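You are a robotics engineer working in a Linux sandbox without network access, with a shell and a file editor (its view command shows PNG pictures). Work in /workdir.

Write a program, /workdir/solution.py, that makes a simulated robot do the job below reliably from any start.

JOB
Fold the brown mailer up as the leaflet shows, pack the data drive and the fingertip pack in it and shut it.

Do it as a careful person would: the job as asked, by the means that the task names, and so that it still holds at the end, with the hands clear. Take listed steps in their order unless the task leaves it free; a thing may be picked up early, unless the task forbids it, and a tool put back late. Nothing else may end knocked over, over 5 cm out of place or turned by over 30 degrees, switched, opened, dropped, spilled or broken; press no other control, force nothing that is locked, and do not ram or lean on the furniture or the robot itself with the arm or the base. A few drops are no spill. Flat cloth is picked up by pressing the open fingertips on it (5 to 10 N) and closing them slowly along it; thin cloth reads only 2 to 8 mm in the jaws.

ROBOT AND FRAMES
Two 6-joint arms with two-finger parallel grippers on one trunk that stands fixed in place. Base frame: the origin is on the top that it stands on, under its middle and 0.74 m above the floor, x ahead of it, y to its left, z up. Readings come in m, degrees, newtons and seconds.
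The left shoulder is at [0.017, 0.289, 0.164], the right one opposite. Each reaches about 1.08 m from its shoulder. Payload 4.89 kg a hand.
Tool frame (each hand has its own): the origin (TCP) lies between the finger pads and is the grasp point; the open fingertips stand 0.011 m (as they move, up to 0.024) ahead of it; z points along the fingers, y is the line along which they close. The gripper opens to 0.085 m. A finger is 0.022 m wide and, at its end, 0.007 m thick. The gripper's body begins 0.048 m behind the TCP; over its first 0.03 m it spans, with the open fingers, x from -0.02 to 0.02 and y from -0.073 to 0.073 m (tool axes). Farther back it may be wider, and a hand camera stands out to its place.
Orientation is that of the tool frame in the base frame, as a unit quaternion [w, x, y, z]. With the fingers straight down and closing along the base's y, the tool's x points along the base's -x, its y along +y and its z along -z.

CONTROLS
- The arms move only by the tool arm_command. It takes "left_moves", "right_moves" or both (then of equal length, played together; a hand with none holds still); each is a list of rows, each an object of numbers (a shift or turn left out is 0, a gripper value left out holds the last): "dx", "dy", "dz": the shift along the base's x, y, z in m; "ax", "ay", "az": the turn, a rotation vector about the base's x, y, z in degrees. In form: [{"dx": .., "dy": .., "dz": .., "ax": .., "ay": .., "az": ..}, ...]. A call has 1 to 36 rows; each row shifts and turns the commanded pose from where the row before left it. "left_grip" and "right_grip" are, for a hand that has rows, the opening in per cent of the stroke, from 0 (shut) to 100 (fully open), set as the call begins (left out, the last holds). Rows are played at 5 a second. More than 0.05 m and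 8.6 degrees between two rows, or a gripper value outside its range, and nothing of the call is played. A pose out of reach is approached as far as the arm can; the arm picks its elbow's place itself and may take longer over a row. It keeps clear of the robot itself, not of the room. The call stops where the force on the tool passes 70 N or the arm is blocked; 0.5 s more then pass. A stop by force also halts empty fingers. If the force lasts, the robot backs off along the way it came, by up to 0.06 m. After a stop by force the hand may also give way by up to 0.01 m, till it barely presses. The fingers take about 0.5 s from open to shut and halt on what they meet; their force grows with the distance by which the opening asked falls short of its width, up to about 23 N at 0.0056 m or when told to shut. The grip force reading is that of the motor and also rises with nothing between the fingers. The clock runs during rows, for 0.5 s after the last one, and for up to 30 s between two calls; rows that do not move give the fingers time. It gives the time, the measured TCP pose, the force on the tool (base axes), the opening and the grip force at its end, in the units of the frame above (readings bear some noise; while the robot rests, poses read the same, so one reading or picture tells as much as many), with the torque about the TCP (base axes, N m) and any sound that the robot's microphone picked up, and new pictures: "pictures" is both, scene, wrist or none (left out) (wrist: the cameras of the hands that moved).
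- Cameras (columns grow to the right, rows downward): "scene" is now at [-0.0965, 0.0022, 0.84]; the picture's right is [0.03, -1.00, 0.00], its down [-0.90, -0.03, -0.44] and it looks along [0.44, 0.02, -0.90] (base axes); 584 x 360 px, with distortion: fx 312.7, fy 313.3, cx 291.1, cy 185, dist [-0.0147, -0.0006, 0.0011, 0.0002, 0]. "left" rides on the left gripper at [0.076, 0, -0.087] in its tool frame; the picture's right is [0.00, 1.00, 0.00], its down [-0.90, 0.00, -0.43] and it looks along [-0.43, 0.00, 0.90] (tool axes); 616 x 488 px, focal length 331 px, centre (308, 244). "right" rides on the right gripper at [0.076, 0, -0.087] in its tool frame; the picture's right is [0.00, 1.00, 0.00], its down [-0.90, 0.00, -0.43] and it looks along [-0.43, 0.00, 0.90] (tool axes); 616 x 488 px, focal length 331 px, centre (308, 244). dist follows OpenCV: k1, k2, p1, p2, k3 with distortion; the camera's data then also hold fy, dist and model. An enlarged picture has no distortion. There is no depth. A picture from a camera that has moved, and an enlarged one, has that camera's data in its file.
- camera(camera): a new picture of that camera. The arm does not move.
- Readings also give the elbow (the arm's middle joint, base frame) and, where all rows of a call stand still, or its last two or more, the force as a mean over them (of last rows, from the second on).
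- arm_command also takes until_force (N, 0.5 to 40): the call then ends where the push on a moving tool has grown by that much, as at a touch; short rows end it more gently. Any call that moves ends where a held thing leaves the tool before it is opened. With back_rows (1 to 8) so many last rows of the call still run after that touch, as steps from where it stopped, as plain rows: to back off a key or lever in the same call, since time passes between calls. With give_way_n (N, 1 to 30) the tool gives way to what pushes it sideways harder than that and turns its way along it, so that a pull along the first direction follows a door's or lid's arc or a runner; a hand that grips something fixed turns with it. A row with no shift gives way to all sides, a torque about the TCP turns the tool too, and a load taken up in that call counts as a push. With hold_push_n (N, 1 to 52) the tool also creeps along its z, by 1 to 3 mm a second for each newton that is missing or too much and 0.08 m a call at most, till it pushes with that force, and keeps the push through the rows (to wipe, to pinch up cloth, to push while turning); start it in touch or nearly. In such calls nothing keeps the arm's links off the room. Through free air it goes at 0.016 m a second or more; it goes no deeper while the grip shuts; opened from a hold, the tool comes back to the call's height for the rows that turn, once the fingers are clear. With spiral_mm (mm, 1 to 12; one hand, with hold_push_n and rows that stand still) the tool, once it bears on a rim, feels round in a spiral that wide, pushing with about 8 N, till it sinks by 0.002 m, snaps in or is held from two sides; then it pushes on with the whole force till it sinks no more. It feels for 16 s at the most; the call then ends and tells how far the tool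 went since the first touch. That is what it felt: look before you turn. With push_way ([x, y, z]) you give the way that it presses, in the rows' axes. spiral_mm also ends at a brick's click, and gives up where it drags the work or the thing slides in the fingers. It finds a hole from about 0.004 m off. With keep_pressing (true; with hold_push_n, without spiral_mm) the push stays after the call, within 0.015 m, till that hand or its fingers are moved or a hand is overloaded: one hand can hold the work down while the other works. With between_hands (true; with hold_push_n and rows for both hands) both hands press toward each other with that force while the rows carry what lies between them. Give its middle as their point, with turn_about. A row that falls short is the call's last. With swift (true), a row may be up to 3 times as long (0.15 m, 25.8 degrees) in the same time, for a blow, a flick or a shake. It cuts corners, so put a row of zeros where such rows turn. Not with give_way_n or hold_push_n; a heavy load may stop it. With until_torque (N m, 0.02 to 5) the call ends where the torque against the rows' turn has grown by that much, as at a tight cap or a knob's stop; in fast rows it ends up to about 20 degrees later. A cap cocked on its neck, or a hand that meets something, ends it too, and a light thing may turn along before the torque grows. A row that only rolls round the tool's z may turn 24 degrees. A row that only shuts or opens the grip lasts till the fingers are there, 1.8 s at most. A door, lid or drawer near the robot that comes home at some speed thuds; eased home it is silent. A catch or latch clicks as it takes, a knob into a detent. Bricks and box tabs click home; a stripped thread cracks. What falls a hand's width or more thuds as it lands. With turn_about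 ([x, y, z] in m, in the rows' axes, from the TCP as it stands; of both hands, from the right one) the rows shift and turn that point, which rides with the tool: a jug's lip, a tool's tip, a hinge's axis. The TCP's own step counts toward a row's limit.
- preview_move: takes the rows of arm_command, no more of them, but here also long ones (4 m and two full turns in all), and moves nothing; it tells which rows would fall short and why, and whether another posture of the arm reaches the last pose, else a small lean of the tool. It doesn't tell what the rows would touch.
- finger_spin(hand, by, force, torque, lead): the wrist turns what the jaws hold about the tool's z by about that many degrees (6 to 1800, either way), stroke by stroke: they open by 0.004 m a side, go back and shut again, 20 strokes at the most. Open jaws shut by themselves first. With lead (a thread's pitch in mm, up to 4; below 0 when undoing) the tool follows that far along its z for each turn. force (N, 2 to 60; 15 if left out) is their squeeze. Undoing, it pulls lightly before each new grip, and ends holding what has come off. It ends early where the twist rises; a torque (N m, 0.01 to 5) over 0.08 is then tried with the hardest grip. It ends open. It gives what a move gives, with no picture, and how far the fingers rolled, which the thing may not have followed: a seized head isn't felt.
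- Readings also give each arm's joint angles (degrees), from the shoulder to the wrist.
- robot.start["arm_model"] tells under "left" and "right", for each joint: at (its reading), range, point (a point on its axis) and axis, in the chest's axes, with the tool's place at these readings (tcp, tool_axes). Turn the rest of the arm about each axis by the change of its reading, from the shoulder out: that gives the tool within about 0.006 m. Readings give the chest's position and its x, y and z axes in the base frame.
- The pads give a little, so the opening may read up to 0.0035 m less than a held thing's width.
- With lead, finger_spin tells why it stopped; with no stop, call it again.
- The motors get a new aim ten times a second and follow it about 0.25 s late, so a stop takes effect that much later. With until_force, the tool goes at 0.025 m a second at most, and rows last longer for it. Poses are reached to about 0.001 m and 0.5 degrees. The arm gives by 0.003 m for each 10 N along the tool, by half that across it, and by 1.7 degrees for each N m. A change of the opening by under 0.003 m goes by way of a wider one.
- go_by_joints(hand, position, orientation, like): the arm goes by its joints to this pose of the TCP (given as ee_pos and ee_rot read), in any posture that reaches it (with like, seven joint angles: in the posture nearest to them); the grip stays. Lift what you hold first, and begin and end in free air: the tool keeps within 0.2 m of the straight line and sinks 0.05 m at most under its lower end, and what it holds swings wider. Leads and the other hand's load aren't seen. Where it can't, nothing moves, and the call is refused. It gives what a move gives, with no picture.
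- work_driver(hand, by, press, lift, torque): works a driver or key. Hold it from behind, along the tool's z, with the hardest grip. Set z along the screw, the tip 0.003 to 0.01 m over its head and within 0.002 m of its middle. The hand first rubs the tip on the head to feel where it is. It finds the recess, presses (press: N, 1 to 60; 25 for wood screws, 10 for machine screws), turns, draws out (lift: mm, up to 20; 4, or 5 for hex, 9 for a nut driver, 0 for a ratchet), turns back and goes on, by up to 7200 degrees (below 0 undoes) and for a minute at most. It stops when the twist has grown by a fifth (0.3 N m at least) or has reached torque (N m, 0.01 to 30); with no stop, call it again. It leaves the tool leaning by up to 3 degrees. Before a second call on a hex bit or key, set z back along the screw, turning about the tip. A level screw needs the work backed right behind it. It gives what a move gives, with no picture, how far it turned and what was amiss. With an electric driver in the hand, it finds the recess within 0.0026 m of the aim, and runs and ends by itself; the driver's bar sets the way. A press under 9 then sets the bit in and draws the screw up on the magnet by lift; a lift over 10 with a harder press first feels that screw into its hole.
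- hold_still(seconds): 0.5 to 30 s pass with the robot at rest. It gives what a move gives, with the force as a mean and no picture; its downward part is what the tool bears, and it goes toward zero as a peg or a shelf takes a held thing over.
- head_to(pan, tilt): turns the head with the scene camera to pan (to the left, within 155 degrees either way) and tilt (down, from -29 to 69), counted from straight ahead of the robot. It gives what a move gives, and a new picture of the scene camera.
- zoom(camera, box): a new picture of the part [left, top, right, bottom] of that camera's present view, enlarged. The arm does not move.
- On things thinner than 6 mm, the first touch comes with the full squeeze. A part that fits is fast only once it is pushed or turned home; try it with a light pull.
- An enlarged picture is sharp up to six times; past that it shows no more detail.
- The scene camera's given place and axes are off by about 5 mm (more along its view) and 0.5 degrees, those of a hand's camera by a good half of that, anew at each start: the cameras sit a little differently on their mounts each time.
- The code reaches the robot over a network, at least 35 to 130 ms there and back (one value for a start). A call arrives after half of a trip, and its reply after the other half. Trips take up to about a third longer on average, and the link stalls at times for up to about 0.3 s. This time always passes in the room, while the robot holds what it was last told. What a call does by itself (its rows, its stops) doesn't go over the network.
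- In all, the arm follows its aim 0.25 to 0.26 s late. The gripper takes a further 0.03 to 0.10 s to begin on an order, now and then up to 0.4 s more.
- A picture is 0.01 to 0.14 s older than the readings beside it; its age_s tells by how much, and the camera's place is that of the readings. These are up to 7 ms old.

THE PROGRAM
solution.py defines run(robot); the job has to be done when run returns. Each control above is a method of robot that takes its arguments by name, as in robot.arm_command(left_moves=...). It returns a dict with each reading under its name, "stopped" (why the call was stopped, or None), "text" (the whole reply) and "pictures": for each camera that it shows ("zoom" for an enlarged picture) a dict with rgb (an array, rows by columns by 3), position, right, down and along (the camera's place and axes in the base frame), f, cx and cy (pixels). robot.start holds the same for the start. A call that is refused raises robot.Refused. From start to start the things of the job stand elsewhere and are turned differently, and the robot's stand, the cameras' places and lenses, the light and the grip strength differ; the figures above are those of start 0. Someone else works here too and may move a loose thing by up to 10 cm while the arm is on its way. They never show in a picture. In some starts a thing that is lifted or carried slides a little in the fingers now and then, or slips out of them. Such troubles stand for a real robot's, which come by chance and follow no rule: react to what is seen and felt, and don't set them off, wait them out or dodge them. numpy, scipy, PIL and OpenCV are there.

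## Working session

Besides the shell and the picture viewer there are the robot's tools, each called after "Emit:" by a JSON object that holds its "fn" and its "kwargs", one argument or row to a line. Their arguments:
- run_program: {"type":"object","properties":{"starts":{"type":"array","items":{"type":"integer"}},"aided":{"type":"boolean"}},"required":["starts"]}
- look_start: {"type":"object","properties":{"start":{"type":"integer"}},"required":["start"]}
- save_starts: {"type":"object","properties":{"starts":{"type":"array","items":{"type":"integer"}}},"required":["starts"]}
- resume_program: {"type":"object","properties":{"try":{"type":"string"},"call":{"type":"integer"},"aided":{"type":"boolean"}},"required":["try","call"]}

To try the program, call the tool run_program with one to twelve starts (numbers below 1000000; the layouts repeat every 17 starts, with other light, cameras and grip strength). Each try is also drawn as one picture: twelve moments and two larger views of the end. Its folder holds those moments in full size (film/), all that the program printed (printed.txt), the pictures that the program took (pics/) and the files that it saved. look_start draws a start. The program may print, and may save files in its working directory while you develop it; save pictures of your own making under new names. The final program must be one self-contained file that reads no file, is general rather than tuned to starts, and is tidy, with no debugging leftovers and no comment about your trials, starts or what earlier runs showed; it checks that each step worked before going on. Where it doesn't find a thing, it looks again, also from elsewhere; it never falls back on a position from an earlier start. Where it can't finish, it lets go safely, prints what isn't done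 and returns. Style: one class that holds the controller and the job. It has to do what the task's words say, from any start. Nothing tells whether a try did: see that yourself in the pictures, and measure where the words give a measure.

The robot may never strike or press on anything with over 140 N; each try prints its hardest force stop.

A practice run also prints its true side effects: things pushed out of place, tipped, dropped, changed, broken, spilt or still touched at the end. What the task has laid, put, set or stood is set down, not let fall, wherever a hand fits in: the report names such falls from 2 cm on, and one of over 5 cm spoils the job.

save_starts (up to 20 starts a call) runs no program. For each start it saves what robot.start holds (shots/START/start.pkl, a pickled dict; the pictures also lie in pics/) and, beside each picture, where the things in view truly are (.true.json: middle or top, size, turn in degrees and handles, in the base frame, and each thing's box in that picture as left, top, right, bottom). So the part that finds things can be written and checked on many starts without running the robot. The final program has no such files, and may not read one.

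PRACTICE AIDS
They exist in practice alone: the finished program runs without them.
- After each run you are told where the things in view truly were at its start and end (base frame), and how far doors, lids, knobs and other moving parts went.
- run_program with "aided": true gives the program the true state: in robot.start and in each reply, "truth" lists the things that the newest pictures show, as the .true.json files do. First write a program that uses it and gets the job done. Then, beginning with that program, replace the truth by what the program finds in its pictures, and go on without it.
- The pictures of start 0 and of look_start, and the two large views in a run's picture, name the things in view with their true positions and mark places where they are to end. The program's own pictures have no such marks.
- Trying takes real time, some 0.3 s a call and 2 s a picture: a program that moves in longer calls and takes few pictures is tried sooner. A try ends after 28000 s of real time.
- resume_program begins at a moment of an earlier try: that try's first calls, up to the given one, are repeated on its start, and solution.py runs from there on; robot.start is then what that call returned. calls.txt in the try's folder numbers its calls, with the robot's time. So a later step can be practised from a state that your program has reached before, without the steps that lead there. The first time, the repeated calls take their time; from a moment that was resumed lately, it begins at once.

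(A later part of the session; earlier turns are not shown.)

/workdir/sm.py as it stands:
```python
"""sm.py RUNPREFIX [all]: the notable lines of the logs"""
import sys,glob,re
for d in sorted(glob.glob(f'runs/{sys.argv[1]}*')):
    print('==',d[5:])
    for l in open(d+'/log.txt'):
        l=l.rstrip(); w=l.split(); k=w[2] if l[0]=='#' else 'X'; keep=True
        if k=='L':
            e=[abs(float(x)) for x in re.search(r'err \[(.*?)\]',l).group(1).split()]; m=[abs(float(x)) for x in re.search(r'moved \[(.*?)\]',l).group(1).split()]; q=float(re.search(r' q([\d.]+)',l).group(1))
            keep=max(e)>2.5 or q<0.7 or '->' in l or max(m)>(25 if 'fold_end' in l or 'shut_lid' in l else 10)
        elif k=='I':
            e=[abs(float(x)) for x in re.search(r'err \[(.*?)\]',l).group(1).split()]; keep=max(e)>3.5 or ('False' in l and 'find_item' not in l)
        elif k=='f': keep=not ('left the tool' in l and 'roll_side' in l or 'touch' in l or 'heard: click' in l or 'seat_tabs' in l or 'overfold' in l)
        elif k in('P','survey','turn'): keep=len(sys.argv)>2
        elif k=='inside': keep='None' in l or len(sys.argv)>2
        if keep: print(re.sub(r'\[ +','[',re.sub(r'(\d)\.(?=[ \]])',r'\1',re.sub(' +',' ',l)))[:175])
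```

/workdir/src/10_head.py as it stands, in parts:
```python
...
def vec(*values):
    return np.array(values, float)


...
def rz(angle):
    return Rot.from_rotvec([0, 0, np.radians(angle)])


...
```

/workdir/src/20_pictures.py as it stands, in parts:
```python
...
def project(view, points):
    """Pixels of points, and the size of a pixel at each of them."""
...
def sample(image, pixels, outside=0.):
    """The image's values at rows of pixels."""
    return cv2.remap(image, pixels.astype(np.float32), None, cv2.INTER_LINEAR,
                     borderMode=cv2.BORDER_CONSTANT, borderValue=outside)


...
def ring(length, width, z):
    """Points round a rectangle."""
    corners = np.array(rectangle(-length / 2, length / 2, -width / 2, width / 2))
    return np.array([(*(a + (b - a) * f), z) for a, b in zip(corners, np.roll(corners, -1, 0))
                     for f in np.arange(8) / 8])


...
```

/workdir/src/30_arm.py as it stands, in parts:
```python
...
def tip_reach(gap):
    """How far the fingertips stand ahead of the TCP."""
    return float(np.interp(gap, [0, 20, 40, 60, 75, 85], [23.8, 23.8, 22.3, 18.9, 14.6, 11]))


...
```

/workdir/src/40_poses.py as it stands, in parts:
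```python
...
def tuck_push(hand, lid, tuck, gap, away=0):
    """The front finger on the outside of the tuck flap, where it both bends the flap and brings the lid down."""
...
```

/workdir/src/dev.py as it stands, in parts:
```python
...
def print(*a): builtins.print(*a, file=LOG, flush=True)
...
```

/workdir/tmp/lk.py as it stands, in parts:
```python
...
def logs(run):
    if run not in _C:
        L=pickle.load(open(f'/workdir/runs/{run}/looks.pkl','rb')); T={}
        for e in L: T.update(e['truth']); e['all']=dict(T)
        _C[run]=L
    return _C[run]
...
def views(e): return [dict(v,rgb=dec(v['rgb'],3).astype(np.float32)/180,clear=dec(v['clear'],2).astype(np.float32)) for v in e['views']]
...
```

```bash
cd /workdir && python sm.py 041 2>&1 | cut -c1-220 | head -90; cat dry2.py
```

```text
== 041_start11
#14 23s transfer fing 1 (25, 180, 0) 0 [276 405 0]
#87 198s L close_side:1396 [256 2 -50] moved [1 2 -0] err [0 -1 -0] q0.68 FW89 BW80 be--17
#212 487s transfer data -1 (25, 0, 0) 0 [240 -36 0]
#220 500s f transfer:1107 stopped in row 6 (right hand): the held thing left the tool
While packing the data drive: stopped in row 6 (right hand): the held thing left the tool; the commanded pose is now the measured one
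#232 524s inside data None (array([239., -351., 8]), 161.0, 0)
#237 536s transfer data -1 (20, 0, 0) 0 [240 -36 0]
While packing the data drive: the data drive is not in the jaws
#256 572s inside data None (array([242., -292., 8]), 174.0, 0)
#257 572s I find_item:1023 data False true [242 -292 174] err [-4 -61 -13] tilt 0 z 0.008
#261 584s transfer data -1 (25, 0, 0) 0 [240 -36 0]
#285 629s transfer fing 1 (25, 180, 0) 0 [240 34 0]
The mailer is folded, packed and shut.
#386 842s end cpu 70
== 041_start12
#34 71s transfer data 1 (55, 0, 0) 0 [300 -405 25]
#61 125s transfer fing -1 (45, 180, 0) 0 [300 405 -25]
#254 554s transfer data -1 (25, 180, 0) 0 [269 -34 -0]
#259 564s I transfer:1095 data True true [301 -407 25] err [-4 -2 -0] tilt 0 z 0.008
#280 613s transfer fing 1 (25, 180, 0) 0 [270 36 -0]
#372 797s f shut_lid:1477 r[5 -1 17] g84
#375 806s f shut_lid:1480 r[1 -1 16] g82
#376 807s f shut_lid:1481 stopped in row 2 (right hand): the held thing left the tool
#382 816s L shut_lid:1484 [295 -2 -0] moved [20 -1 -0] err [0 0 -0] q0.81 tuck67 lid46 lid->45 tuck->60
While shutting the lid: the lid does not stay shut
The mailer is folded, packed and shut.
#413 891s end cpu 92
== 041_start4
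#9 12s I survey:998 data True true [60 -160 110] err [-4 -2 -0] tilt 0 z 0.008
#9 12s I survey:998 fing False true [237 571 -157] err [-237 -571 -23] tilt 0 z 0.01
#13 30s I find_item:1030 fing False true [237 571 -157] err [-237 -571 -23] tilt 0 z 0.01
#17 41s I find_item:1030 fing False true [237 571 -157] err [-237 -571 -23] tilt 0 z 0.01
#21 50s I find_item:1030 fing False true [237 571 -157] err [-237 -571 -23] tilt 0 z 0.01
#25 54s I find_item:1030 fing False true [237 571 -157] err [-237 -571 -23] tilt 0 z 0.01
#29 63s I find_item:1030 fing False true [237 571 -157] err [-237 -571 -23] tilt 0 z 0.01
#33 75s I find_item:1030 fing False true [237 571 -157] err [-237 -571 -23] tilt 0 z 0.01
#42 92s I find_item:1023 data True true [60 -160 110] err [-4 -2 -1] tilt 0 z 0.008
#42 92s transfer data -1 (10, 0, 0) 180 [300 -405 0]
#233 531s transfer data -1 (25, 180, 0) 0 [271 -37 0]
#267 609s transfer fing 1 (25, 180, 0) 0 [271 32 -0]
#272 620s I transfer:1095 fing False true [237 571 -157] err [0 -0 -0] tilt 0 z 0.01
While packing the fingertip pack: the fingertip pack is not where it was
#283 646s inside fing None (array([237., 571., 10]), -157.0, 0)
#295 670s I find_item:1030 fing True true [237 571 -157] err [4 -10 -2] tilt 0 z 0.01
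#296 673s transfer fing 1 (25, 180, 0) 0 [272 32 -0]
#301 684s I transfer:1095 fing False true [237 571 -157] err [4 -10 -2] tilt 0 z 0.01
While packing the fingertip pack: the fingertip pack is not where it was
#312 710s inside fing None (array([237., 571., 10]), -157.0, 0)
#313 710s I find_item:1023 fing False true [237 571 -157] err [4 -10 -2] tilt 0 z 0.01
#316 715s I find_item:1030 fing False true [237 571 -157] err [4 -10 -2] tilt 0 z 0.01
#320 726s I find_item:1030 fing False true [237 571 -157] err [4 -10 -2] tilt 0 z 0.01
#324 734s I find_item:1030 fing False true [237 571 -157] err [4 -10 -2] tilt 0 z 0.01
#328 739s I find_item:1030 fing False true [237 571 -157] err [4 -10 -2] tilt 0 z 0.01
#332 747s I find_item:1030 fing False true [237 571 -157] err [4 -10 -2] tilt 0 z 0.01
#336 759s I find_item:1030 fing False true [237 571 -157] err [4 -10 -2] tilt 0 z 0.01
#341 776s transfer fing 1 (25, 0, 0) 0 [271 32 -0]
#435 963s f shut_lid:1481 stopped in row 2 (right hand): the held thing left the tool
#441 972s L shut_lid:1484 [307 -4 -1] moved [20 -1 -1] err [-2 -1 -1] q0.82 tuck67 lid47 lid->45 tuck->60
While shutting the lid: the lid does not stay shut
The mailer is folded, packed and shut.
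#472 1050s end cpu 104
== 041_start9
#9 10s I survey:998 fing True true [127 248 -178] err [8 1 0] tilt 0 z 0.01
#14 24s I find_item:1023 fing False true [127 248 -178] err [8 1 0] tilt 0 z 0.01
#18 39s transfer fing 1 (35, 0, 0) -12 [300 405 0]
#107 243s L close_side:1401 [357 4 50] moved [2 1 -0] err [0 1 0] q0.83 fe-92 be-83 BW74 BW->71
#213 483s transfer data -1 (25, 180, 0) 0 [271 -33 -0]
#239 547s transfer fing 1 (25, 180, 0) 0 [272 38 -0]
#331 741s f shut_lid:1477 r[3 -0 16] g84
#335 752s f shut_lid:1481 stopped in row 2 (right hand): the held thing left the tool
#341 762s L shut_lid:1484 [307 -1 0] moved [24 -0 -0] err [-1 0 0] q0.81 tuck67 lid46 lid->45 tuck->60
While shutting the lid: the lid does not stay shut
The mailer is folded, packed and shut.
#372 838s end cpu 81
"""kinematic dry run of src/*: python dry2.py LAYOUT... (env SIDE, V=1)"""
import glob,sys,os,pickle,time,traceback,json
for f in sorted(glob.glob('src/[1-6]*.py'))[:4]: exec(compile(open(f).read(),f,'exec'))
SRC=open('src/50_control.py').read()+open('src/60_job.py').read(); exec(compile(SRC,'job','exec')); LINES=SRC.split('\n')
import dry,arm,geo
np.set_printoptions(precision=0,suppress=True,linewidth=200)
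L=[((298,-397,86),(193,295,-58)),((294,-283,77),(216,434,-118)),((295,-452,24),(318,262,113)),((236,-417,20),(130,278,111)),((60,-160,110),(237,571,-157)),((226,-377,58),(207,379,145)),((245,-449,-172),(162,283,-114)),((82,-269,-84),(288,357,-80)),((203,-366,-79),(166,289,148)),((257,-428,-24),(127,248,-178)),((251,-317,-144),(199,273,-169)),((241,-348,160),(40,245,109)),((153,-307,-16),(187,296,29)),((196,-360,-24),(233,412,-20)),((272,-331,65),(284,338,-145)),((227,-351,53),(200,316,-92)),((276,-390,60),(190,277,-52))]
EE=[438,438,438,338,438,388,388,388,388,438,388,338,438,388,388,438,388]
class Robot:
    class Refused(Exception): pass
class Dry(MailerJob):
    def __init__(s,i,items=None,place=None):
        s.i=i; r=Robot(); r.start=pickle.load(open(f'shots/{i}/start.pkl','rb')); s.held=None; s.bad={}; s.rows=0; s.calls=0
        t=[t for t in json.load(open(f'shots/{i}/pics/000_scene.true.json'))['things'] if t['name']=='brown mailer'][0]
        s.P={h:MailerJob.measured(type('x',(),{'reply':r.start}),h) for h in HAND}; s.gap={1:85,-1:85}
        super().__init__(r); s.place=vec(t['centre'][0]*1000,t['centre'][1]*1000,t['yaw']-90) if place is None else place; s.edge=EE[i]; arm.EDGE[0]=EE[i]/1000
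        s.items={n:vec(*p) for n,p in zip(ITEMS,items or L[i])}; s.notes=[]
    def measured(s,h): return s.P[h]
    def opening(s,h): return s.gap[h] or s.held or 2.6
    def force(s,h): return vec(0,0,0)
    def call(s,c,**k):
        s.reply=dict(text='',stopped=None); s.calls+=1
        if c=='hold_still': s.rows+=5*k['seconds']
        if c!='arm_command': return
        st=[f for f in traceback.extract_stack() if f.filename=='job' and f.name not in('play','follow','sweep','reach','reach_both','swing_both','swing_to','shift','withdraw','grip','let_go','travel','<lambda>','attempt','run')]
        where='/'.join(f'{f.name}:{f.lineno}' for f in st[-2:]); n=max(len(v) for a,v in k.items() if 'moves' in a); s.rows+=n+3
        for i in range(n):
            for h in HAND:
                if HAND[h]+'_moves' in k:
                    w=k[HAND[h]+'_moves'][i]; d=vec(w['dx'],w['dy'],w['dz'])*1000; a=vec(w['ax'],w['ay'],w['az']); assert np.linalg.norm(d)<50 and np.linalg.norm(a)<8.6
                    s.P[h]=(s.P[h][0]+d,Rot.from_rotvec(np.radians(a))*s.P[h][1])
            if os.environ.get('FAST') or (i%2 and i<n-1): continue
            pr=dry.problems({HAND[h]:(s.P[h][0]/1000,s.P[h][1]) for h in HAND})
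            if not any(x in where for x in ('carry','overfold_back_wall','fold:','push_on','crease_tuck')):
              pl={n:p for n,p in mailer_plates(s.place,s.fold).items() if plate_corners(p)[:,2].max()>10}
              for h in HAND:
                up,lo,bo,fi=arm_model(h,s.P[h],s.gap[h])[1]; sp=np.vstack([lo,bo])
                for nm,p in pl.items():
                    x=(plate_distance(p,sp[:,:3])-sp[:,3]).min()
                    if x<0: pr.append(f'{HAND[h]} hits {nm}'.replace("'",''))
            for h in HAND:
                if 'transfer' in where or 'lower' in where: break
                sp=s.spheres(h)[21:]
                for nm,p in s.items.items():
                    if nm not in s.packed and (plate_distance(item_plates(nm,p)[nm],sp[:,:3])-sp[:,3]).min()<3: pr.append(f'{HAND[h]} hits {nm}')
            if pr: s.bad.setdefault(where,set()).update(pr)
    def view(s,c): pass
    def zoom(s,*a): pass
    def look(s,*a,**k): return 0
    def spot_item(s,*a): return True
    def look_inside(s,n):
        global inside_box
        inside_box=lambda v,p,n: to_box(p,(vec(*s.items[n][:2],0),DOWN))[0][:2]
        return super().look_inside(n)
    def survey(s):
        for v in ((380,150,22,0),(440,300,0,90)): s.swing_both({h:overview(h,*v) for h in HAND},gap=85)
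        s.swing_both({h:parked(h) for h in HAND})
    def plan_turn(s):
        r=super().plan_turn(); s.notes.append(f'side {r[0]} y {r[1][1]:.0f} way {[n[0] for n in r[2]]}'); return r
    def transfer(s,name,plan):
        s.notes.append(f"{name[0]}:{HAND[plan['hand']][0].upper()}{plan['grasp']}t{plan['turn']}"+('' if abs(plan['aside'][0][1])==320 else f"aside{plan['aside'][0]}")+f"->{plan['goal']}"); s.held=50
        super().transfer(name,plan); s.held=None
    def attempt(s,t,step,n): return super().attempt(t,step,1)
if __name__=='__main__':
  for i in sys.argv[1:]:
    t0=time.time(); j=Dry(int(i)); p=j.place.copy()
    import io,contextlib
    with contextlib.redirect_stdout(io.StringIO()) as o: j.run()
    print(i,EE[int(i)],p,'; '.join(j.notes),f'{j.calls} calls {j.rows/5:.0f}s cpu {time.time()-t0:.0f}',o.getvalue().replace('The mailer is folded, packed and shut.','')[:150].strip())
    for w,b in j.bad.items(): print('    ',w,sorted(b))
```

```bash
cd /workdir && for r in 041_start11 041_start12 041_start9 041_start4; do echo == $r; grep -E " (P|f|L) (push_on|shut_lid|tuck_in|crease_tuck)" runs/$r/log.txt | sed -E 's/ +/ /g' | cut -c1-170; done; cat tmp/lib2.py
```

```text
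== 041_start11
#359 784s L shut_lid:1470 [257. -1. 1.] moved [ 3. -0. 0.] err [-1. -0. -0.] q0.94 tuck59 BW91
#364 796s P push_on:1499 off [1. 0. 0.] lid24 tuck93 FW89 BW91 W+94 W-92 [-0. 0. -0.] [ 1. -0. 3.]
#370 807s P push_on:1499 off [1. 0. 0.] lid45 tuck107 FW89 BW91 W+94 W-92 [-2. 0. 1.] [ 2. -1. 4.]
#372 811s P push_on:1499 off [ 3. 0. -1.] lid68 tuck116 FW89 BW91 W+94 W-92 [-2. -1. 0.] [ 5. -1. 4.]
#378 822s P shut_lid:1477 off [19. 1. -1.] lid89 tuck90 FW85 BW91 W+94 W-92 [ 0. -0. -0.] [ 1. -1. 6.]
#386 842s L shut_lid:1484 [274. -1. 0.] moved [21. 1. -1.] err [ 0. -1. 0.] q0.85 tuck90 FW85 lid89
== 041_start12
#354 761s L shut_lid:1470 [278. -0. -0.] moved [-3. -1. -0.] err [ 0. 1. -0.] q0.92 tuck56 lid5 BW91
#359 772s P push_on:1499 off [-0. -1. 0.] lid29 tuck93 FW89 BW91 W+93 W-94 [ 0. -0. 0.] [ 1. -1. 4.]
#365 782s P push_on:1499 off [ 3. -1. -1.] lid45 tuck111 FW89 BW91 W+93 W-94 [-2. 0. 0.] [4. 1. 5.]
#367 786s P push_on:1499 off [ 4. -1. -1.] lid70 tuck115 FW89 BW91 W+93 W-94 [-3. -1. 0.] [4. 0. 4.]
#372 797s f shut_lid:1477 r[ 5. -1. 17.] g84 
#373 797s P shut_lid:1477 off [15. 0. -1.] lid80 tuck70 FW87 BW91 W+92 W-94 [-0. 1. 0.] [ 5. -1. 17.]
#375 806s f shut_lid:1480 r[ 1. -1. 16.] g82 
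#376 807s f shut_lid:1481 stopped in row 2 (right hand): the held thing left the tool
#382 816s L shut_lid:1484 [295. -2. -0.] moved [20. -1. -0.] err [ 0. 0. -0.] q0.81 tuck67 lid46 lid->45 tuck->60
#385 816s L shut_lid:1466 [295. -2. -0.] moved [0. 0. 0.] err [ 0. 0. -0.] q0.83 
#390 842s P push_on:1499 off [-0. -0. 0.] lid46 tuck67 FW90 BW91 W+92 W-93 [ 1. -0. -0.] [-0. 0. 0.]
#396 851s P push_on:1499 off [ 5. -1. -2.] lid52 tuck93 FW90 BW91 W+92 W-93 [-1. -1. 1.] [3. 0. 2.]
#399 862s P push_on:1499 off [-0. -1. -2.] lid75 tuck107 FW90 BW91 W+92 W-93 [-4. 0. 1.] [ 5. -0. 0.]
#405 872s P shut_lid:1477 off [ 7. -2. -4.] lid89 tuck91 FW89 BW91 W+92 W-93 [ 1. 0. -1.] [ 1. -0. 2.]
#413 891s L shut_lid:1484 [300. -3. -4.] moved [ 6. -1. -3.] err [1. 1. 0.] q0.95 tuck91 lid89
== 041_start9
#313 703s L shut_lid:1470 [287. -1. 1.] moved [ 6. -5. -0.] err [-1. -1. -0.] q0.93 tuck60 BW91
#318 714s P push_on:1499 off [1. 1. 0.] lid24 tuck93 FW89 BW91 W+94 W-94 [ 1. -0. 0.] [ 2. -1. 8.]
#324 726s P push_on:1499 off [ 2. 1. -1.] lid44 tuck107 FW89 BW91 W+94 W-94 [-1. 0. -1.] [ 2. -0. 3.]
#326 730s P push_on:1499 off [ 6. 1. -1.] lid68 tuck116 FW89 BW91 W+94 W-94 [-3. -1. -1.] [ 4. -2. 4.]
#331 741s f shut_lid:1477 r[ 3. -0. 16.] g84 
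#332 741s P shut_lid:1477 off [16. 1. -1.] lid80 tuck69 FW88 BW91 W+94 W-94 [ 0. -0. 0.] [ 3. -0. 16.]
#335 752s f shut_lid:1481 stopped in row 2 (right hand): the held thing left the tool
#341 762s L shut_lid:1484 [307. -1. 0.] moved [24. -0. -0.] err [-1. 0. 0.] q0.81 tuck67 lid46 lid->45 tuck->60
#344 762s L shut_lid:1466 [307. -1. 0.] moved [0. 0. 0.] err [-1. 0. 0.] q0.83 
#349 787s P push_on:1499 off [ 1. -0. -0.] lid46 tuck67 FW90 BW91 W+94 W-94 [-1. 0. -1.] [-0. -0. -1.]
#355 797s P push_on:1499 off [ 3. -0. -1.] lid51 tuck91 FW90 BW91 W+94 W-94 [-3. -0. 1.] [3. 1. 2.]
#358 808s P push_on:1499 off [ 2. -0. -1.] lid74 tuck111 FW90 BW91 W+94 W-94 [-3. 0. 1.] [4. 0. 1.]
#364 819s P shut_lid:1477 off [ 7. -1. -2.] lid89 tuck90 FW89 BW91 W+94 W-94 [-0. -1. 0.] [-0. 0. 3.]
#372 838s L shut_lid:1484 [310. -2. -2.] moved [ 7. -1. -2.] err [-0. -0. -0.] q0.94 tuck90 lid90
== 041_start4
#413 914s L shut_lid:1470 [288. -3. 0.] moved [ 1. -1. -0.] err [-2. -1. 0.] q0.93 tuck59 BW91
#418 926s P push_on:1499 off [ 2. 1. -0.] lid26 tuck92 FW89 BW91 W+96 W-93 [ 0. -1. -1.] [1. 0. 3.]
#424 937s P push_on:1499 off [ 4. 1. -0.] lid43 tuck112 FW89 BW91 W+96 W-93 [-1. 0. 0.] [ 3. -0. 3.]
#426 941s P push_on:1499 off [ 4. 1. -0.] lid69 tuck116 FW89 BW91 W+96 W-93 [-1. 0. 0.] [4. 1. 5.]
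#432 952s P shut_lid:1477 off [14. 1. -0.] lid80 tuck69 FW89 BW91 W+95 W-93 [-0. 0. -0.] [ 4. 0. 14.]
#435 963s f shut_lid:1481 stopped in row 2 (right hand): the held thing left the tool
#441 972s L shut_lid:1484 [307. -4. -1.] moved [20. -1. -1.] err [-2. -1. -1.] q0.82 tuck67 lid47 lid->45 tuck->60
#444 972s L shut_lid:1466 [307. -4. -0.] moved [0. 0. 0.] err [-2. -1. -0.] q0.84 
#449 999s P push_on:1499 off [2. 1. 0.] lid47 tuck67 FW89 BW91 W+95 W-93 [ 1. -0. -0.] [ 0. -1. -0.]
#455 1009s P push_on:1499 off [ 5. 1. -1.] lid53 tuck92 FW89 BW91 W+95 W-93 [-1. 1. 0.] [ 3. -0. 2.]
#458 1020s P push_on:1499 off [-1. 1. -2.] lid77 tuck110 FW89 BW91 W+95 W-93 [-4. 1. 2.] [ 5. -1. 2.]
#464 1030s P shut_lid:1477 off [ 6. -0. -3.] lid89 tuck90 FW89 BW91 W+95 W-93 [-0. -0. -0.] [-0. -0. 2.]
#472 1050s L shut_lid:1484 [310. -5. -3.] moved [ 5. -1. -3.] err [-1. -1. -0.] q0.97 tuck90 lid89
import glob,sys,os,pickle,time,json
for f in sorted(glob.glob('/workdir/src/[1-4]*.py')): exec(compile(open(f).read(),f,'exec'))
np.set_printoptions(precision=0,suppress=True,linewidth=200)
```

```bash
cd /workdir && cat > tmp/bl.py <<'EOF'
exec(open('tmp/lk.py').read().split("if __name__")[0])
import glob
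for run in ['041_start4','041_start9','041_start11','041_start12','040_start5']:
  for e in logs(run):
    if e['kind']=='item' and e['name']=='fingertip pack':
        t=e['all']['fingertip pack']; p=vec(t['centre'][0]*1000,t['centre'][1]*1000,t['yaw'])
        for v in views(e):
            pts=rz(p[2]).apply(ring(66,39,20))+vec(*p[:2],0); px=project(v,pts)[0]
            c=np.stack([sample(np.ascontiguousarray(v['rgb'][...,k]),px[None],np.nan)[0] for k in range(3)],1); cl=sample(v['clear'],px[None],0)[0]>0.5
            if cl.sum()<16: continue
            c=c[cl]; ch=(c[:,2]-c[:,0])/(c.sum(1)+.05)
            print(run,e['call'],v['camera'],np.round(np.median(c,0),2).tolist(),'chroma',np.round(np.percentile(ch,[15,50,85]),2).tolist())
EOF
python tmp/bl.py
```

```text
041_start4 21 left [0.20999999344348907, 0.36000001430511475, 0.6899999976158142] chroma [0.35, 0.37, 0.38]
041_start4 37 left [0.1599999964237213, 0.3499999940395355, 0.7099999785423279] chroma [0.42, 0.44, 0.46]
041_start4 266 left [0.23000000417232513, 0.4000000059604645, 0.7699999809265137] chroma [0.35, 0.36, 0.38]
041_start4 272 left [0.550000011920929, 0.6200000047683716, 0.8399999737739563] chroma [0.1, 0.14, 0.23]
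041_start4 272 scene [0.1899999976158142, 0.33000001311302185, 0.5899999737739563] chroma [0.32, 0.38, 0.45]
041_start4 295 left [0.23000000417232513, 0.4000000059604645, 0.7799999713897705] chroma [0.35, 0.37, 0.38]
041_start4 301 left [0.5699999928474426, 0.6299999952316284, 0.8600000143051147] chroma [0.09, 0.14, 0.18]
041_start4 301 scene [0.18000000715255737, 0.3100000023841858, 0.5899999737739563] chroma [0.31, 0.36, 0.5]
041_start4 324 left [0.25, 0.41999998688697815, 0.7900000214576721] chroma [0.34, 0.36, 0.37]
041_start4 340 left [0.17000000178813934, 0.3499999940395355, 0.7200000286102295] chroma [0.41, 0.43, 0.46]
041_start4 345 left [0.15000000596046448, 0.3499999940395355, 0.7300000190734863] chroma [0.4, 0.45, 0.47]
041_start4 345 scene [0.20000000298023224, 0.3499999940395355, 0.6200000047683716] chroma [0.33, 0.38, 0.47]
041_start9 9 left [0.6100000143051147, 0.6899999976158142, 0.9399999976158142] chroma [0.14, 0.15, 0.25]
041_start9 9 right [0.25999999046325684, 0.25999999046325684, 0.25999999046325684] chroma [0.0, 0.01, 0.01]
041_start9 9 scene [0.15000000596046448, 0.3400000035762787, 0.6899999976158142] chroma [0.39, 0.44, 0.46]
041_start9 14 scene [0.17000000178813934, 0.4000000059604645, 0.8199999928474426] chroma [0.43, 0.46, 0.47]
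041_start9 17 left [0.12999999523162842, 0.3100000023841858, 0.6499999761581421] chroma [0.41, 0.43, 0.46]
041_start9 17 scene [0.1899999976158142, 0.3799999952316284, 0.7799999713897705] chroma [0.39, 0.41, 0.43]
041_start9 22 left [0.11999999731779099, 0.30000001192092896, 0.6200000047683716] chroma [0.34, 0.44, 0.49]
041_start9 22 scene [0.14000000059604645, 0.33000001311302185, 0.7300000190734863] chroma [0.44, 0.47, 0.48]
041_start9 33 scene [0.17000000178813934, 0.3499999940395355, 0.6899999976158142] chroma [0.39, 0.4, 0.42]
041_start9 36 left [0.14000000059604645, 0.3199999928474426, 0.6600000262260437] chroma [0.42, 0.44, 0.45]
041_start9 36 scene [0.1899999976158142, 0.3499999940395355, 0.7099999785423279] chroma [0.38, 0.4, 0.42]
041_start9 235 scene [0.17000000178813934, 0.3499999940395355, 0.6899999976158142] chroma [0.39, 0.41, 0.42]
041_start9 238 left [0.14000000059604645, 0.3100000023841858, 0.6399999856948853] chroma [0.41, 0.44, 0.45]
041_start9 238 scene [0.18000000715255737, 0.3499999940395355, 0.7099999785423279] chroma [0.38, 0.41, 0.42]
041_start9 244 left [0.2199999988079071, 0.3499999940395355, 0.6399999856948853] chroma [0.25, 0.33, 0.49]
041_start9 244 scene [0.1599999964237213, 0.3100000023841858, 0.6200000047683716] chroma [0.39, 0.41, 0.48]
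041_start11 9 scene [0.1599999964237213, 0.3400000035762787, 0.6800000071525574] chroma [0.39, 0.43, 0.46]
041_start11 14 scene [0.15000000596046448, 0.3400000035762787, 0.6899999976158142] chroma [0.44, 0.46, 0.47]
041_start11 19 left [0.11999999731779099, 0.3400000035762787, 0.7200000286102295] chroma [0.45, 0.48, 0.49]
041_start11 31 scene [0.17000000178813934, 0.3400000035762787, 0.6700000166893005] chroma [0.38, 0.39, 0.4]
041_start11 34 left [0.15000000596046448, 0.3199999928474426, 0.6700000166893005] chroma [0.4, 0.44, 0.46]
041_start11 34 scene [0.1899999976158142, 0.36000001430511475, 0.6899999976158142] chroma [0.37, 0.39, 0.4]
041_start11 281 scene [0.18000000715255737, 0.33000001311302185, 0.6499999761581421] chroma [0.38, 0.4, 0.41]
041_start11 284 left [0.14000000059604645, 0.3199999928474426, 0.6600000262260437] chroma [0.42, 0.44, 0.45]
041_start11 284 scene [0.20000000298023224, 0.36000001430511475, 0.6899999976158142] chroma [0.36, 0.38, 0.4]
041_start11 290 left [0.11999999731779099, 0.25, 0.5199999809265137] chroma [0.38, 0.42, 0.49]
041_start11 290 scene [0.18000000715255737, 0.33000001311302185, 0.6499999761581421] chroma [0.38, 0.39, 0.41]
041_start12 9 left [0.14000000059604645, 0.2800000011920929, 0.5699999928474426] chroma [0.28, 0.41, 0.44]
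041_start12 9 scene [0.18000000715255737, 0.33000001311302185, 0.6399999856948853] chroma [0.32, 0.38, 0.43]
041_start12 60 left [0.12999999523162842, 0.2800000011920929, 0.5899999737739563] chroma [0.4, 0.42, 0.45]
041_start12 60 scene [0.20000000298023224, 0.3700000047683716, 0.7300000190734863] chroma [0.35, 0.4, 0.41]
041_start12 65 right [0.5899999737739563, 0.6399999856948853, 0.7900000214576721] chroma [0.06, 0.11, 0.46]
041_start12 65 scene [0.10999999940395355, 0.30000001192092896, 0.6299999952316284] chroma [0.41, 0.48, 0.49]
041_start12 76 scene [0.18000000715255737, 0.36000001430511475, 0.7099999785423279] chroma [0.19, 0.39, 0.42]
041_start12 79 left [0.14000000059604645, 0.30000001192092896, 0.6000000238418579] chroma [0.3, 0.44, 0.44]
041_start12 79 scene [0.20000000298023224, 0.3700000047683716, 0.7300000190734863] chroma [0.2, 0.39, 0.41]
041_start12 276 scene [0.18000000715255737, 0.36000001430511475, 0.7200000286102295] chroma [0.2, 0.39, 0.41]
041_start12 279 left [0.12999999523162842, 0.2800000011920929, 0.5799999833106995] chroma [0.34, 0.44, 0.45]
041_start12 279 scene [0.20000000298023224, 0.3799999952316284, 0.7200000286102295] chroma [0.2, 0.39, 0.4]
041_start12 285 left [0.1599999964237213, 0.3100000023841858, 0.6200000047683716] chroma [0.35, 0.38, 0.42]
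041_start12 285 scene [0.17000000178813934, 0.3199999928474426, 0.6299999952316284] chroma [0.2, 0.37, 0.43]Traceback (most recent call last):
  File "/workdir/tmp/bl.py", line 4, in <module>
    for e in logs(run):
             ~~~~^^^^^
  File "<string>", line 9, in logs
FileNotFoundError: [Errno 2] No such file or directory: '/workdir/runs/040_start5/looks.pkl'
```

```bash
cd /workdir && cat > tmp/sh.py <<'EOF'
exec(open('tmp/lib2.py').read())
np.set_printoptions(precision=1)
def tips(p,gap):
    f=np.sign(p[1].apply((0,1,0))[0])
    return [p[0]+p[1].apply((0,s*f*(gap/2+t),tip_reach(gap))) for s,t in ((-1,7),(-1,0),(1,0),(1,7))]
for lid,tuck in ((55,110),(66,115),(70,113),(74,112)):
    p=tuck_push(-1,lid,tuck,42); T=tips(p,42); r=T[1]-vec(-66,T[1][1],64.7)
    print(lid,[t[[0,2]] for t in T],'rear radius',np.linalg.norm(r).round(1),'angle',np.degrees(np.arctan2(r[0],r[2])).round(1))
EOF
python tmp/sh.py; ls runs/034_start0 runs/034_start0/pics | head -30; cat tmp/vis.py | head -60
```

```text
55 [array([  7.5, 137.5]), array([ 13.4, 133.8]), array([ 49. , 111.6]), array([ 55. , 107.9])] rear radius 105.3 angle 49.0
66 [array([ 11.7, 113.6]), array([ 17.7, 109.9]), array([53.3, 87.6]), array([59.2, 83.9])] rear radius 95.1 angle 61.6
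70 [array([ 14.1, 105. ]), array([ 20. , 101.3]), array([55.6, 79. ]), array([61.6, 75.3])] rear radius 93.5 angle 67.0
74 [array([15.3, 96.2]), array([21.2, 92.5]), array([56.8, 70.2]), array([62.8, 66.5])] rear radius 91.6 angle 72.3
import pickle,glob,sys,time
exec(open('src/10_head.py').read()); exec(open('src/20_pictures.py').read())
np.set_printoptions(precision=1,suppress=True,linewidth=200)
WB={}
def mkview(cam,p):
    rgb=p['rgb'].astype(np.float32)
    if cam not in WB:
        px=rgb[::4,::4].reshape(-1,3); w=px.min(1); WB[cam]=np.median(px[w>=np.percentile(w,75)],0)
    return dict(camera=cam,position=np.array(p['position'])*1000,axes=np.c_[p['right'],p['down'],p['along']],focal=vec(p['f'],p.get('fy',p['f'])),centre=vec(p['cx'],p['cy'])-0.5,dist=p['dist'] if p.get('dist') is not None else np.zeros(5),rgb=(rgb/WB[cam]).astype(np.float32))
def load(i):
    d,T=pickle.load(open(glob.glob(f'runs/03[45]_start{i}/survey.pkl')[0],'rb')); WB.clear(); V={}
    for k in (3,4,5,0,1,2,6,7,8):
        t,p=d[k][:2]; (n,q),=p.items(); V[t+(n[0] if n in('left','right') else '')]=mkview('scene' if n=='zoom' else n,q)
    return V,T
def trueplace(T):
    P=[];Q=[]
    for n,t in T.items():
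        if 'pivot' not in t: continue
        s=1 if n.startswith('right') else -1
        q={'front wall':(66.5,0),'back wall':(-66.5,0)}.get(n) or ((0,s*108) if 'outer' in n else (0,s*171.3) if 'top' in n else (0,s*178) if 'inner' in n else None)
        if q: P.append(q); Q.append(np.array(t['pivot'][:2])*1000)
    P.append((0,0)); Q.append(np.array(T['mailer']['centre'][:2])*1000); P=np.array(P);Q=np.array(Q)
    return least_squares(lambda x:(rz(x[2]).apply(np.c_[P,P[:,0]*0])[:,:2]+x[:2]-Q).ravel(),[*Q[-1],T['mailer']['yaw']-90]).x
def draw(view,plates,colour=None,reach=3):
    im=np.clip(view['rgb']*190,0,255).astype(np.uint8)[:,:,::-1].copy()
    for n,(l,nr) in outline_points(view,plates).items():
        for p in project(view,l@plates[n][0].T+plates[n][1])[0]: cv2.circle(im,(int(round(p[0])),int(round(p[1]))),0,(0,0,255),1)
    if colour:
        for n,l,nr,t in match_edges(view,plates,colour,reach)[0]:
            for p in t: cv2.circle(im,(int(round(p[0])),int(round(p[1]))),0,(0,255,0),1)
    return imls: cannot access 'runs/034_start0': No such file or directory
ls: cannot access 'runs/034_start0/pics': No such file or directory
```

```bash
cd /workdir && cat > tmp/bl.py <<'EOF'
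exec(open('tmp/lk.py').read().split("if __name__")[0])
np.set_printoptions(precision=2)
for run in ['041_start4','041_start9','041_start11','041_start12']:
  for e in logs(run):
    if e['kind'] in('item','inside') and e['name']=='data drive':
        t=e['all']['data drive']; p=vec(t['centre'][0]*1000,t['centre'][1]*1000,t['yaw'])
        for v in views(e):
          o=[]
          for L,W in ((76,40),(30,22)):
            pts=rz(p[2]).apply(ring(L,W,15))+vec(*p[:2],t['centre'][2]*1000-8); px=project(v,pts)[0]
            c=np.stack([sample(np.ascontiguousarray(v['rgb'][...,k]),px[None],np.nan)[0] for k in range(3)],1); cl=sample(v['clear'],px[None],0)[0]>0.5
            if cl.sum()<16: continue
            c=c[cl]; o+=[np.median(c,0),np.percentile(c.max(1),85).round(2)]
          if o: print(run[4:],e['call'],e['kind'][:2],v['camera'][0],*o)
EOF
python tmp/bl.py
```

```text
start4 9 it r [nan nan nan] nan [nan nan nan] nan
start4 9 it s [0.21 0.21 0.22] 0.28 [1.07 1.06 1.13] 1.2
start4 42 it s [0.2  0.21 0.24] 0.28 [1.19 1.18 1.2 ] 1.28
start4 46 it r [0.18 0.19 0.2 ] 0.23 [0.96 0.94 0.95] 0.98
start4 57 it s [0.28 0.28 0.29] 0.69 [1.11 1.09 1.09] 1.15
start4 229 it s [0.27 0.27 0.28] 0.78 [1.11 1.08 1.09] 1.17
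start4 232 it r [0.25 0.25 0.26] 0.34 [1.02 1.01 1.02] 1.04
start4 232 it s [0.29 0.29 0.31] 0.69 [1.13 1.1  1.12] 1.16
start4 238 it r [0.3  0.31 0.33] 0.49 [0.94 0.93 0.94] 0.99
start4 238 it s [0.26 0.26 0.27] 0.48 [1.09 1.06 1.07] 1.15
start4 251 in r [0.18 0.18 0.18] 0.19 [0.68 0.66 0.65] 0.7
start9 9 it r [nan nan nan] nan [1.19 1.19 1.21] 1.24
start9 9 it s [0.26 0.25 0.25] 0.28 [1.08 1.06 1.07] 1.15
start9 212 it r [0.29 0.29 0.32] 0.39 [1.04 1.03 1.04] 1.07
start9 212 it s [0.27 0.26 0.26] 0.29 [1.12 1.09 1.1 ] 1.17
start9 218 it r [0.18 0.2  0.22] 0.32 [1.07 1.06 1.08] 1.11
start9 231 in r [0.19 0.19 0.2 ] 0.28 [0.9  0.86 0.85] 0.94
start11 9 it r [0.21 0.22 0.25] 0.41 [1.   1.   1.01] 1.04
start11 9 it s [0.24 0.23 0.23] 0.29 [1.03 1.01 1.03] 1.11
start11 208 it s [0.28 0.26 0.26] 0.29 [1.03 1.   1.  ] 1.04
start11 211 it r [0.32 0.33 0.36] 0.52 [0.99 0.99 1.01] 1.04
start11 211 it s [0.23 0.23 0.22] 0.27 [0.94 0.91 0.92] 0.98
start11 216 it r [0.21 0.21 0.22] 0.25 [0.96 0.97 0.98] 1.02
start11 233 it s [0.27 0.25 0.25] 0.27 [1.03 0.99 1.  ] 1.04
start11 236 it r [0.33 0.34 0.37] 0.49 [0.99 1.   1.01] 1.05
start11 236 it s [0.23 0.23 0.22] 0.28 [0.94 0.91 0.91] 0.98
start11 241 it r [0.19 0.19 0.2 ] 0.21 [0.9  0.9  0.92] 0.95
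start11 256 in l [0.22 0.23 0.25] 0.32 [0.85 0.86 0.89] 0.93
start11 257 it s [0.2  0.19 0.2 ] 0.24 [1.04 1.01 1.01] 1.07
start11 260 it r [0.26 0.27 0.29] 0.46 [0.91 0.91 0.93] 0.96
start11 260 it s [0.23 0.22 0.22] 0.25 [0.94 0.91 0.91] 0.99
start11 265 it r [0.22 0.22 0.23] 0.25 [1.01 1.02 1.03] 1.05
start11 265 it s [0.2 0.2 0.2] 0.25 [1.03 1.01 1.01] 1.07
start11 277 in r [0.19 0.19 0.19] 0.23 [0.83 0.81 0.8 ] 0.86
start12 9 it r [0.21 0.22 0.24] 0.31 [0.78 0.77 0.77] 0.8
start12 17 it r [0.22 0.23 0.26] 0.47 [0.87 0.86 0.87] 0.91
start12 17 it s [0.24 0.23 0.23] 0.26 [0.91 0.88 0.88] 0.94
start12 25 it r [0.55 0.57 0.62] 0.72 [1.02 1.01 1.04] 1.14
start12 29 it l [nan nan nan] nan
start12 33 it s [0.22 0.22 0.22] 0.24 [0.93 0.9  0.9 ] 0.94
start12 38 it l [0.11 0.12 0.13] 0.16 [0.65 0.65 0.65] 0.71
start12 49 it s [0.3  0.28 0.29] 0.32 [1.12 1.09 1.09] 1.14
start12 52 it r [0.3  0.31 0.33] 0.35 [1.15 1.13 1.14] 1.16
start12 52 it s [0.29 0.27 0.28] 0.31 [1.15 1.11 1.13] 1.17
start12 250 it s [0.29 0.28 0.29] 0.32 [1.14 1.11 1.1 ] 1.15
start12 253 it r [0.27 0.28 0.3 ] 0.31 [1.05 1.04 1.05] 1.07
start12 253 it s [0.28 0.27 0.28] 0.32 [1.15 1.12 1.13] 1.17
start12 259 it r [0.56 0.57 0.62] 0.76 [1.16 1.16 1.2 ] 1.22
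start12 259 it s [0.29 0.27 0.28] 0.3 [1.1  1.07 1.08] 1.12
start12 272 in r [0.24 0.24 0.24] 0.26 [0.84 0.81 0.82] 0.87
```

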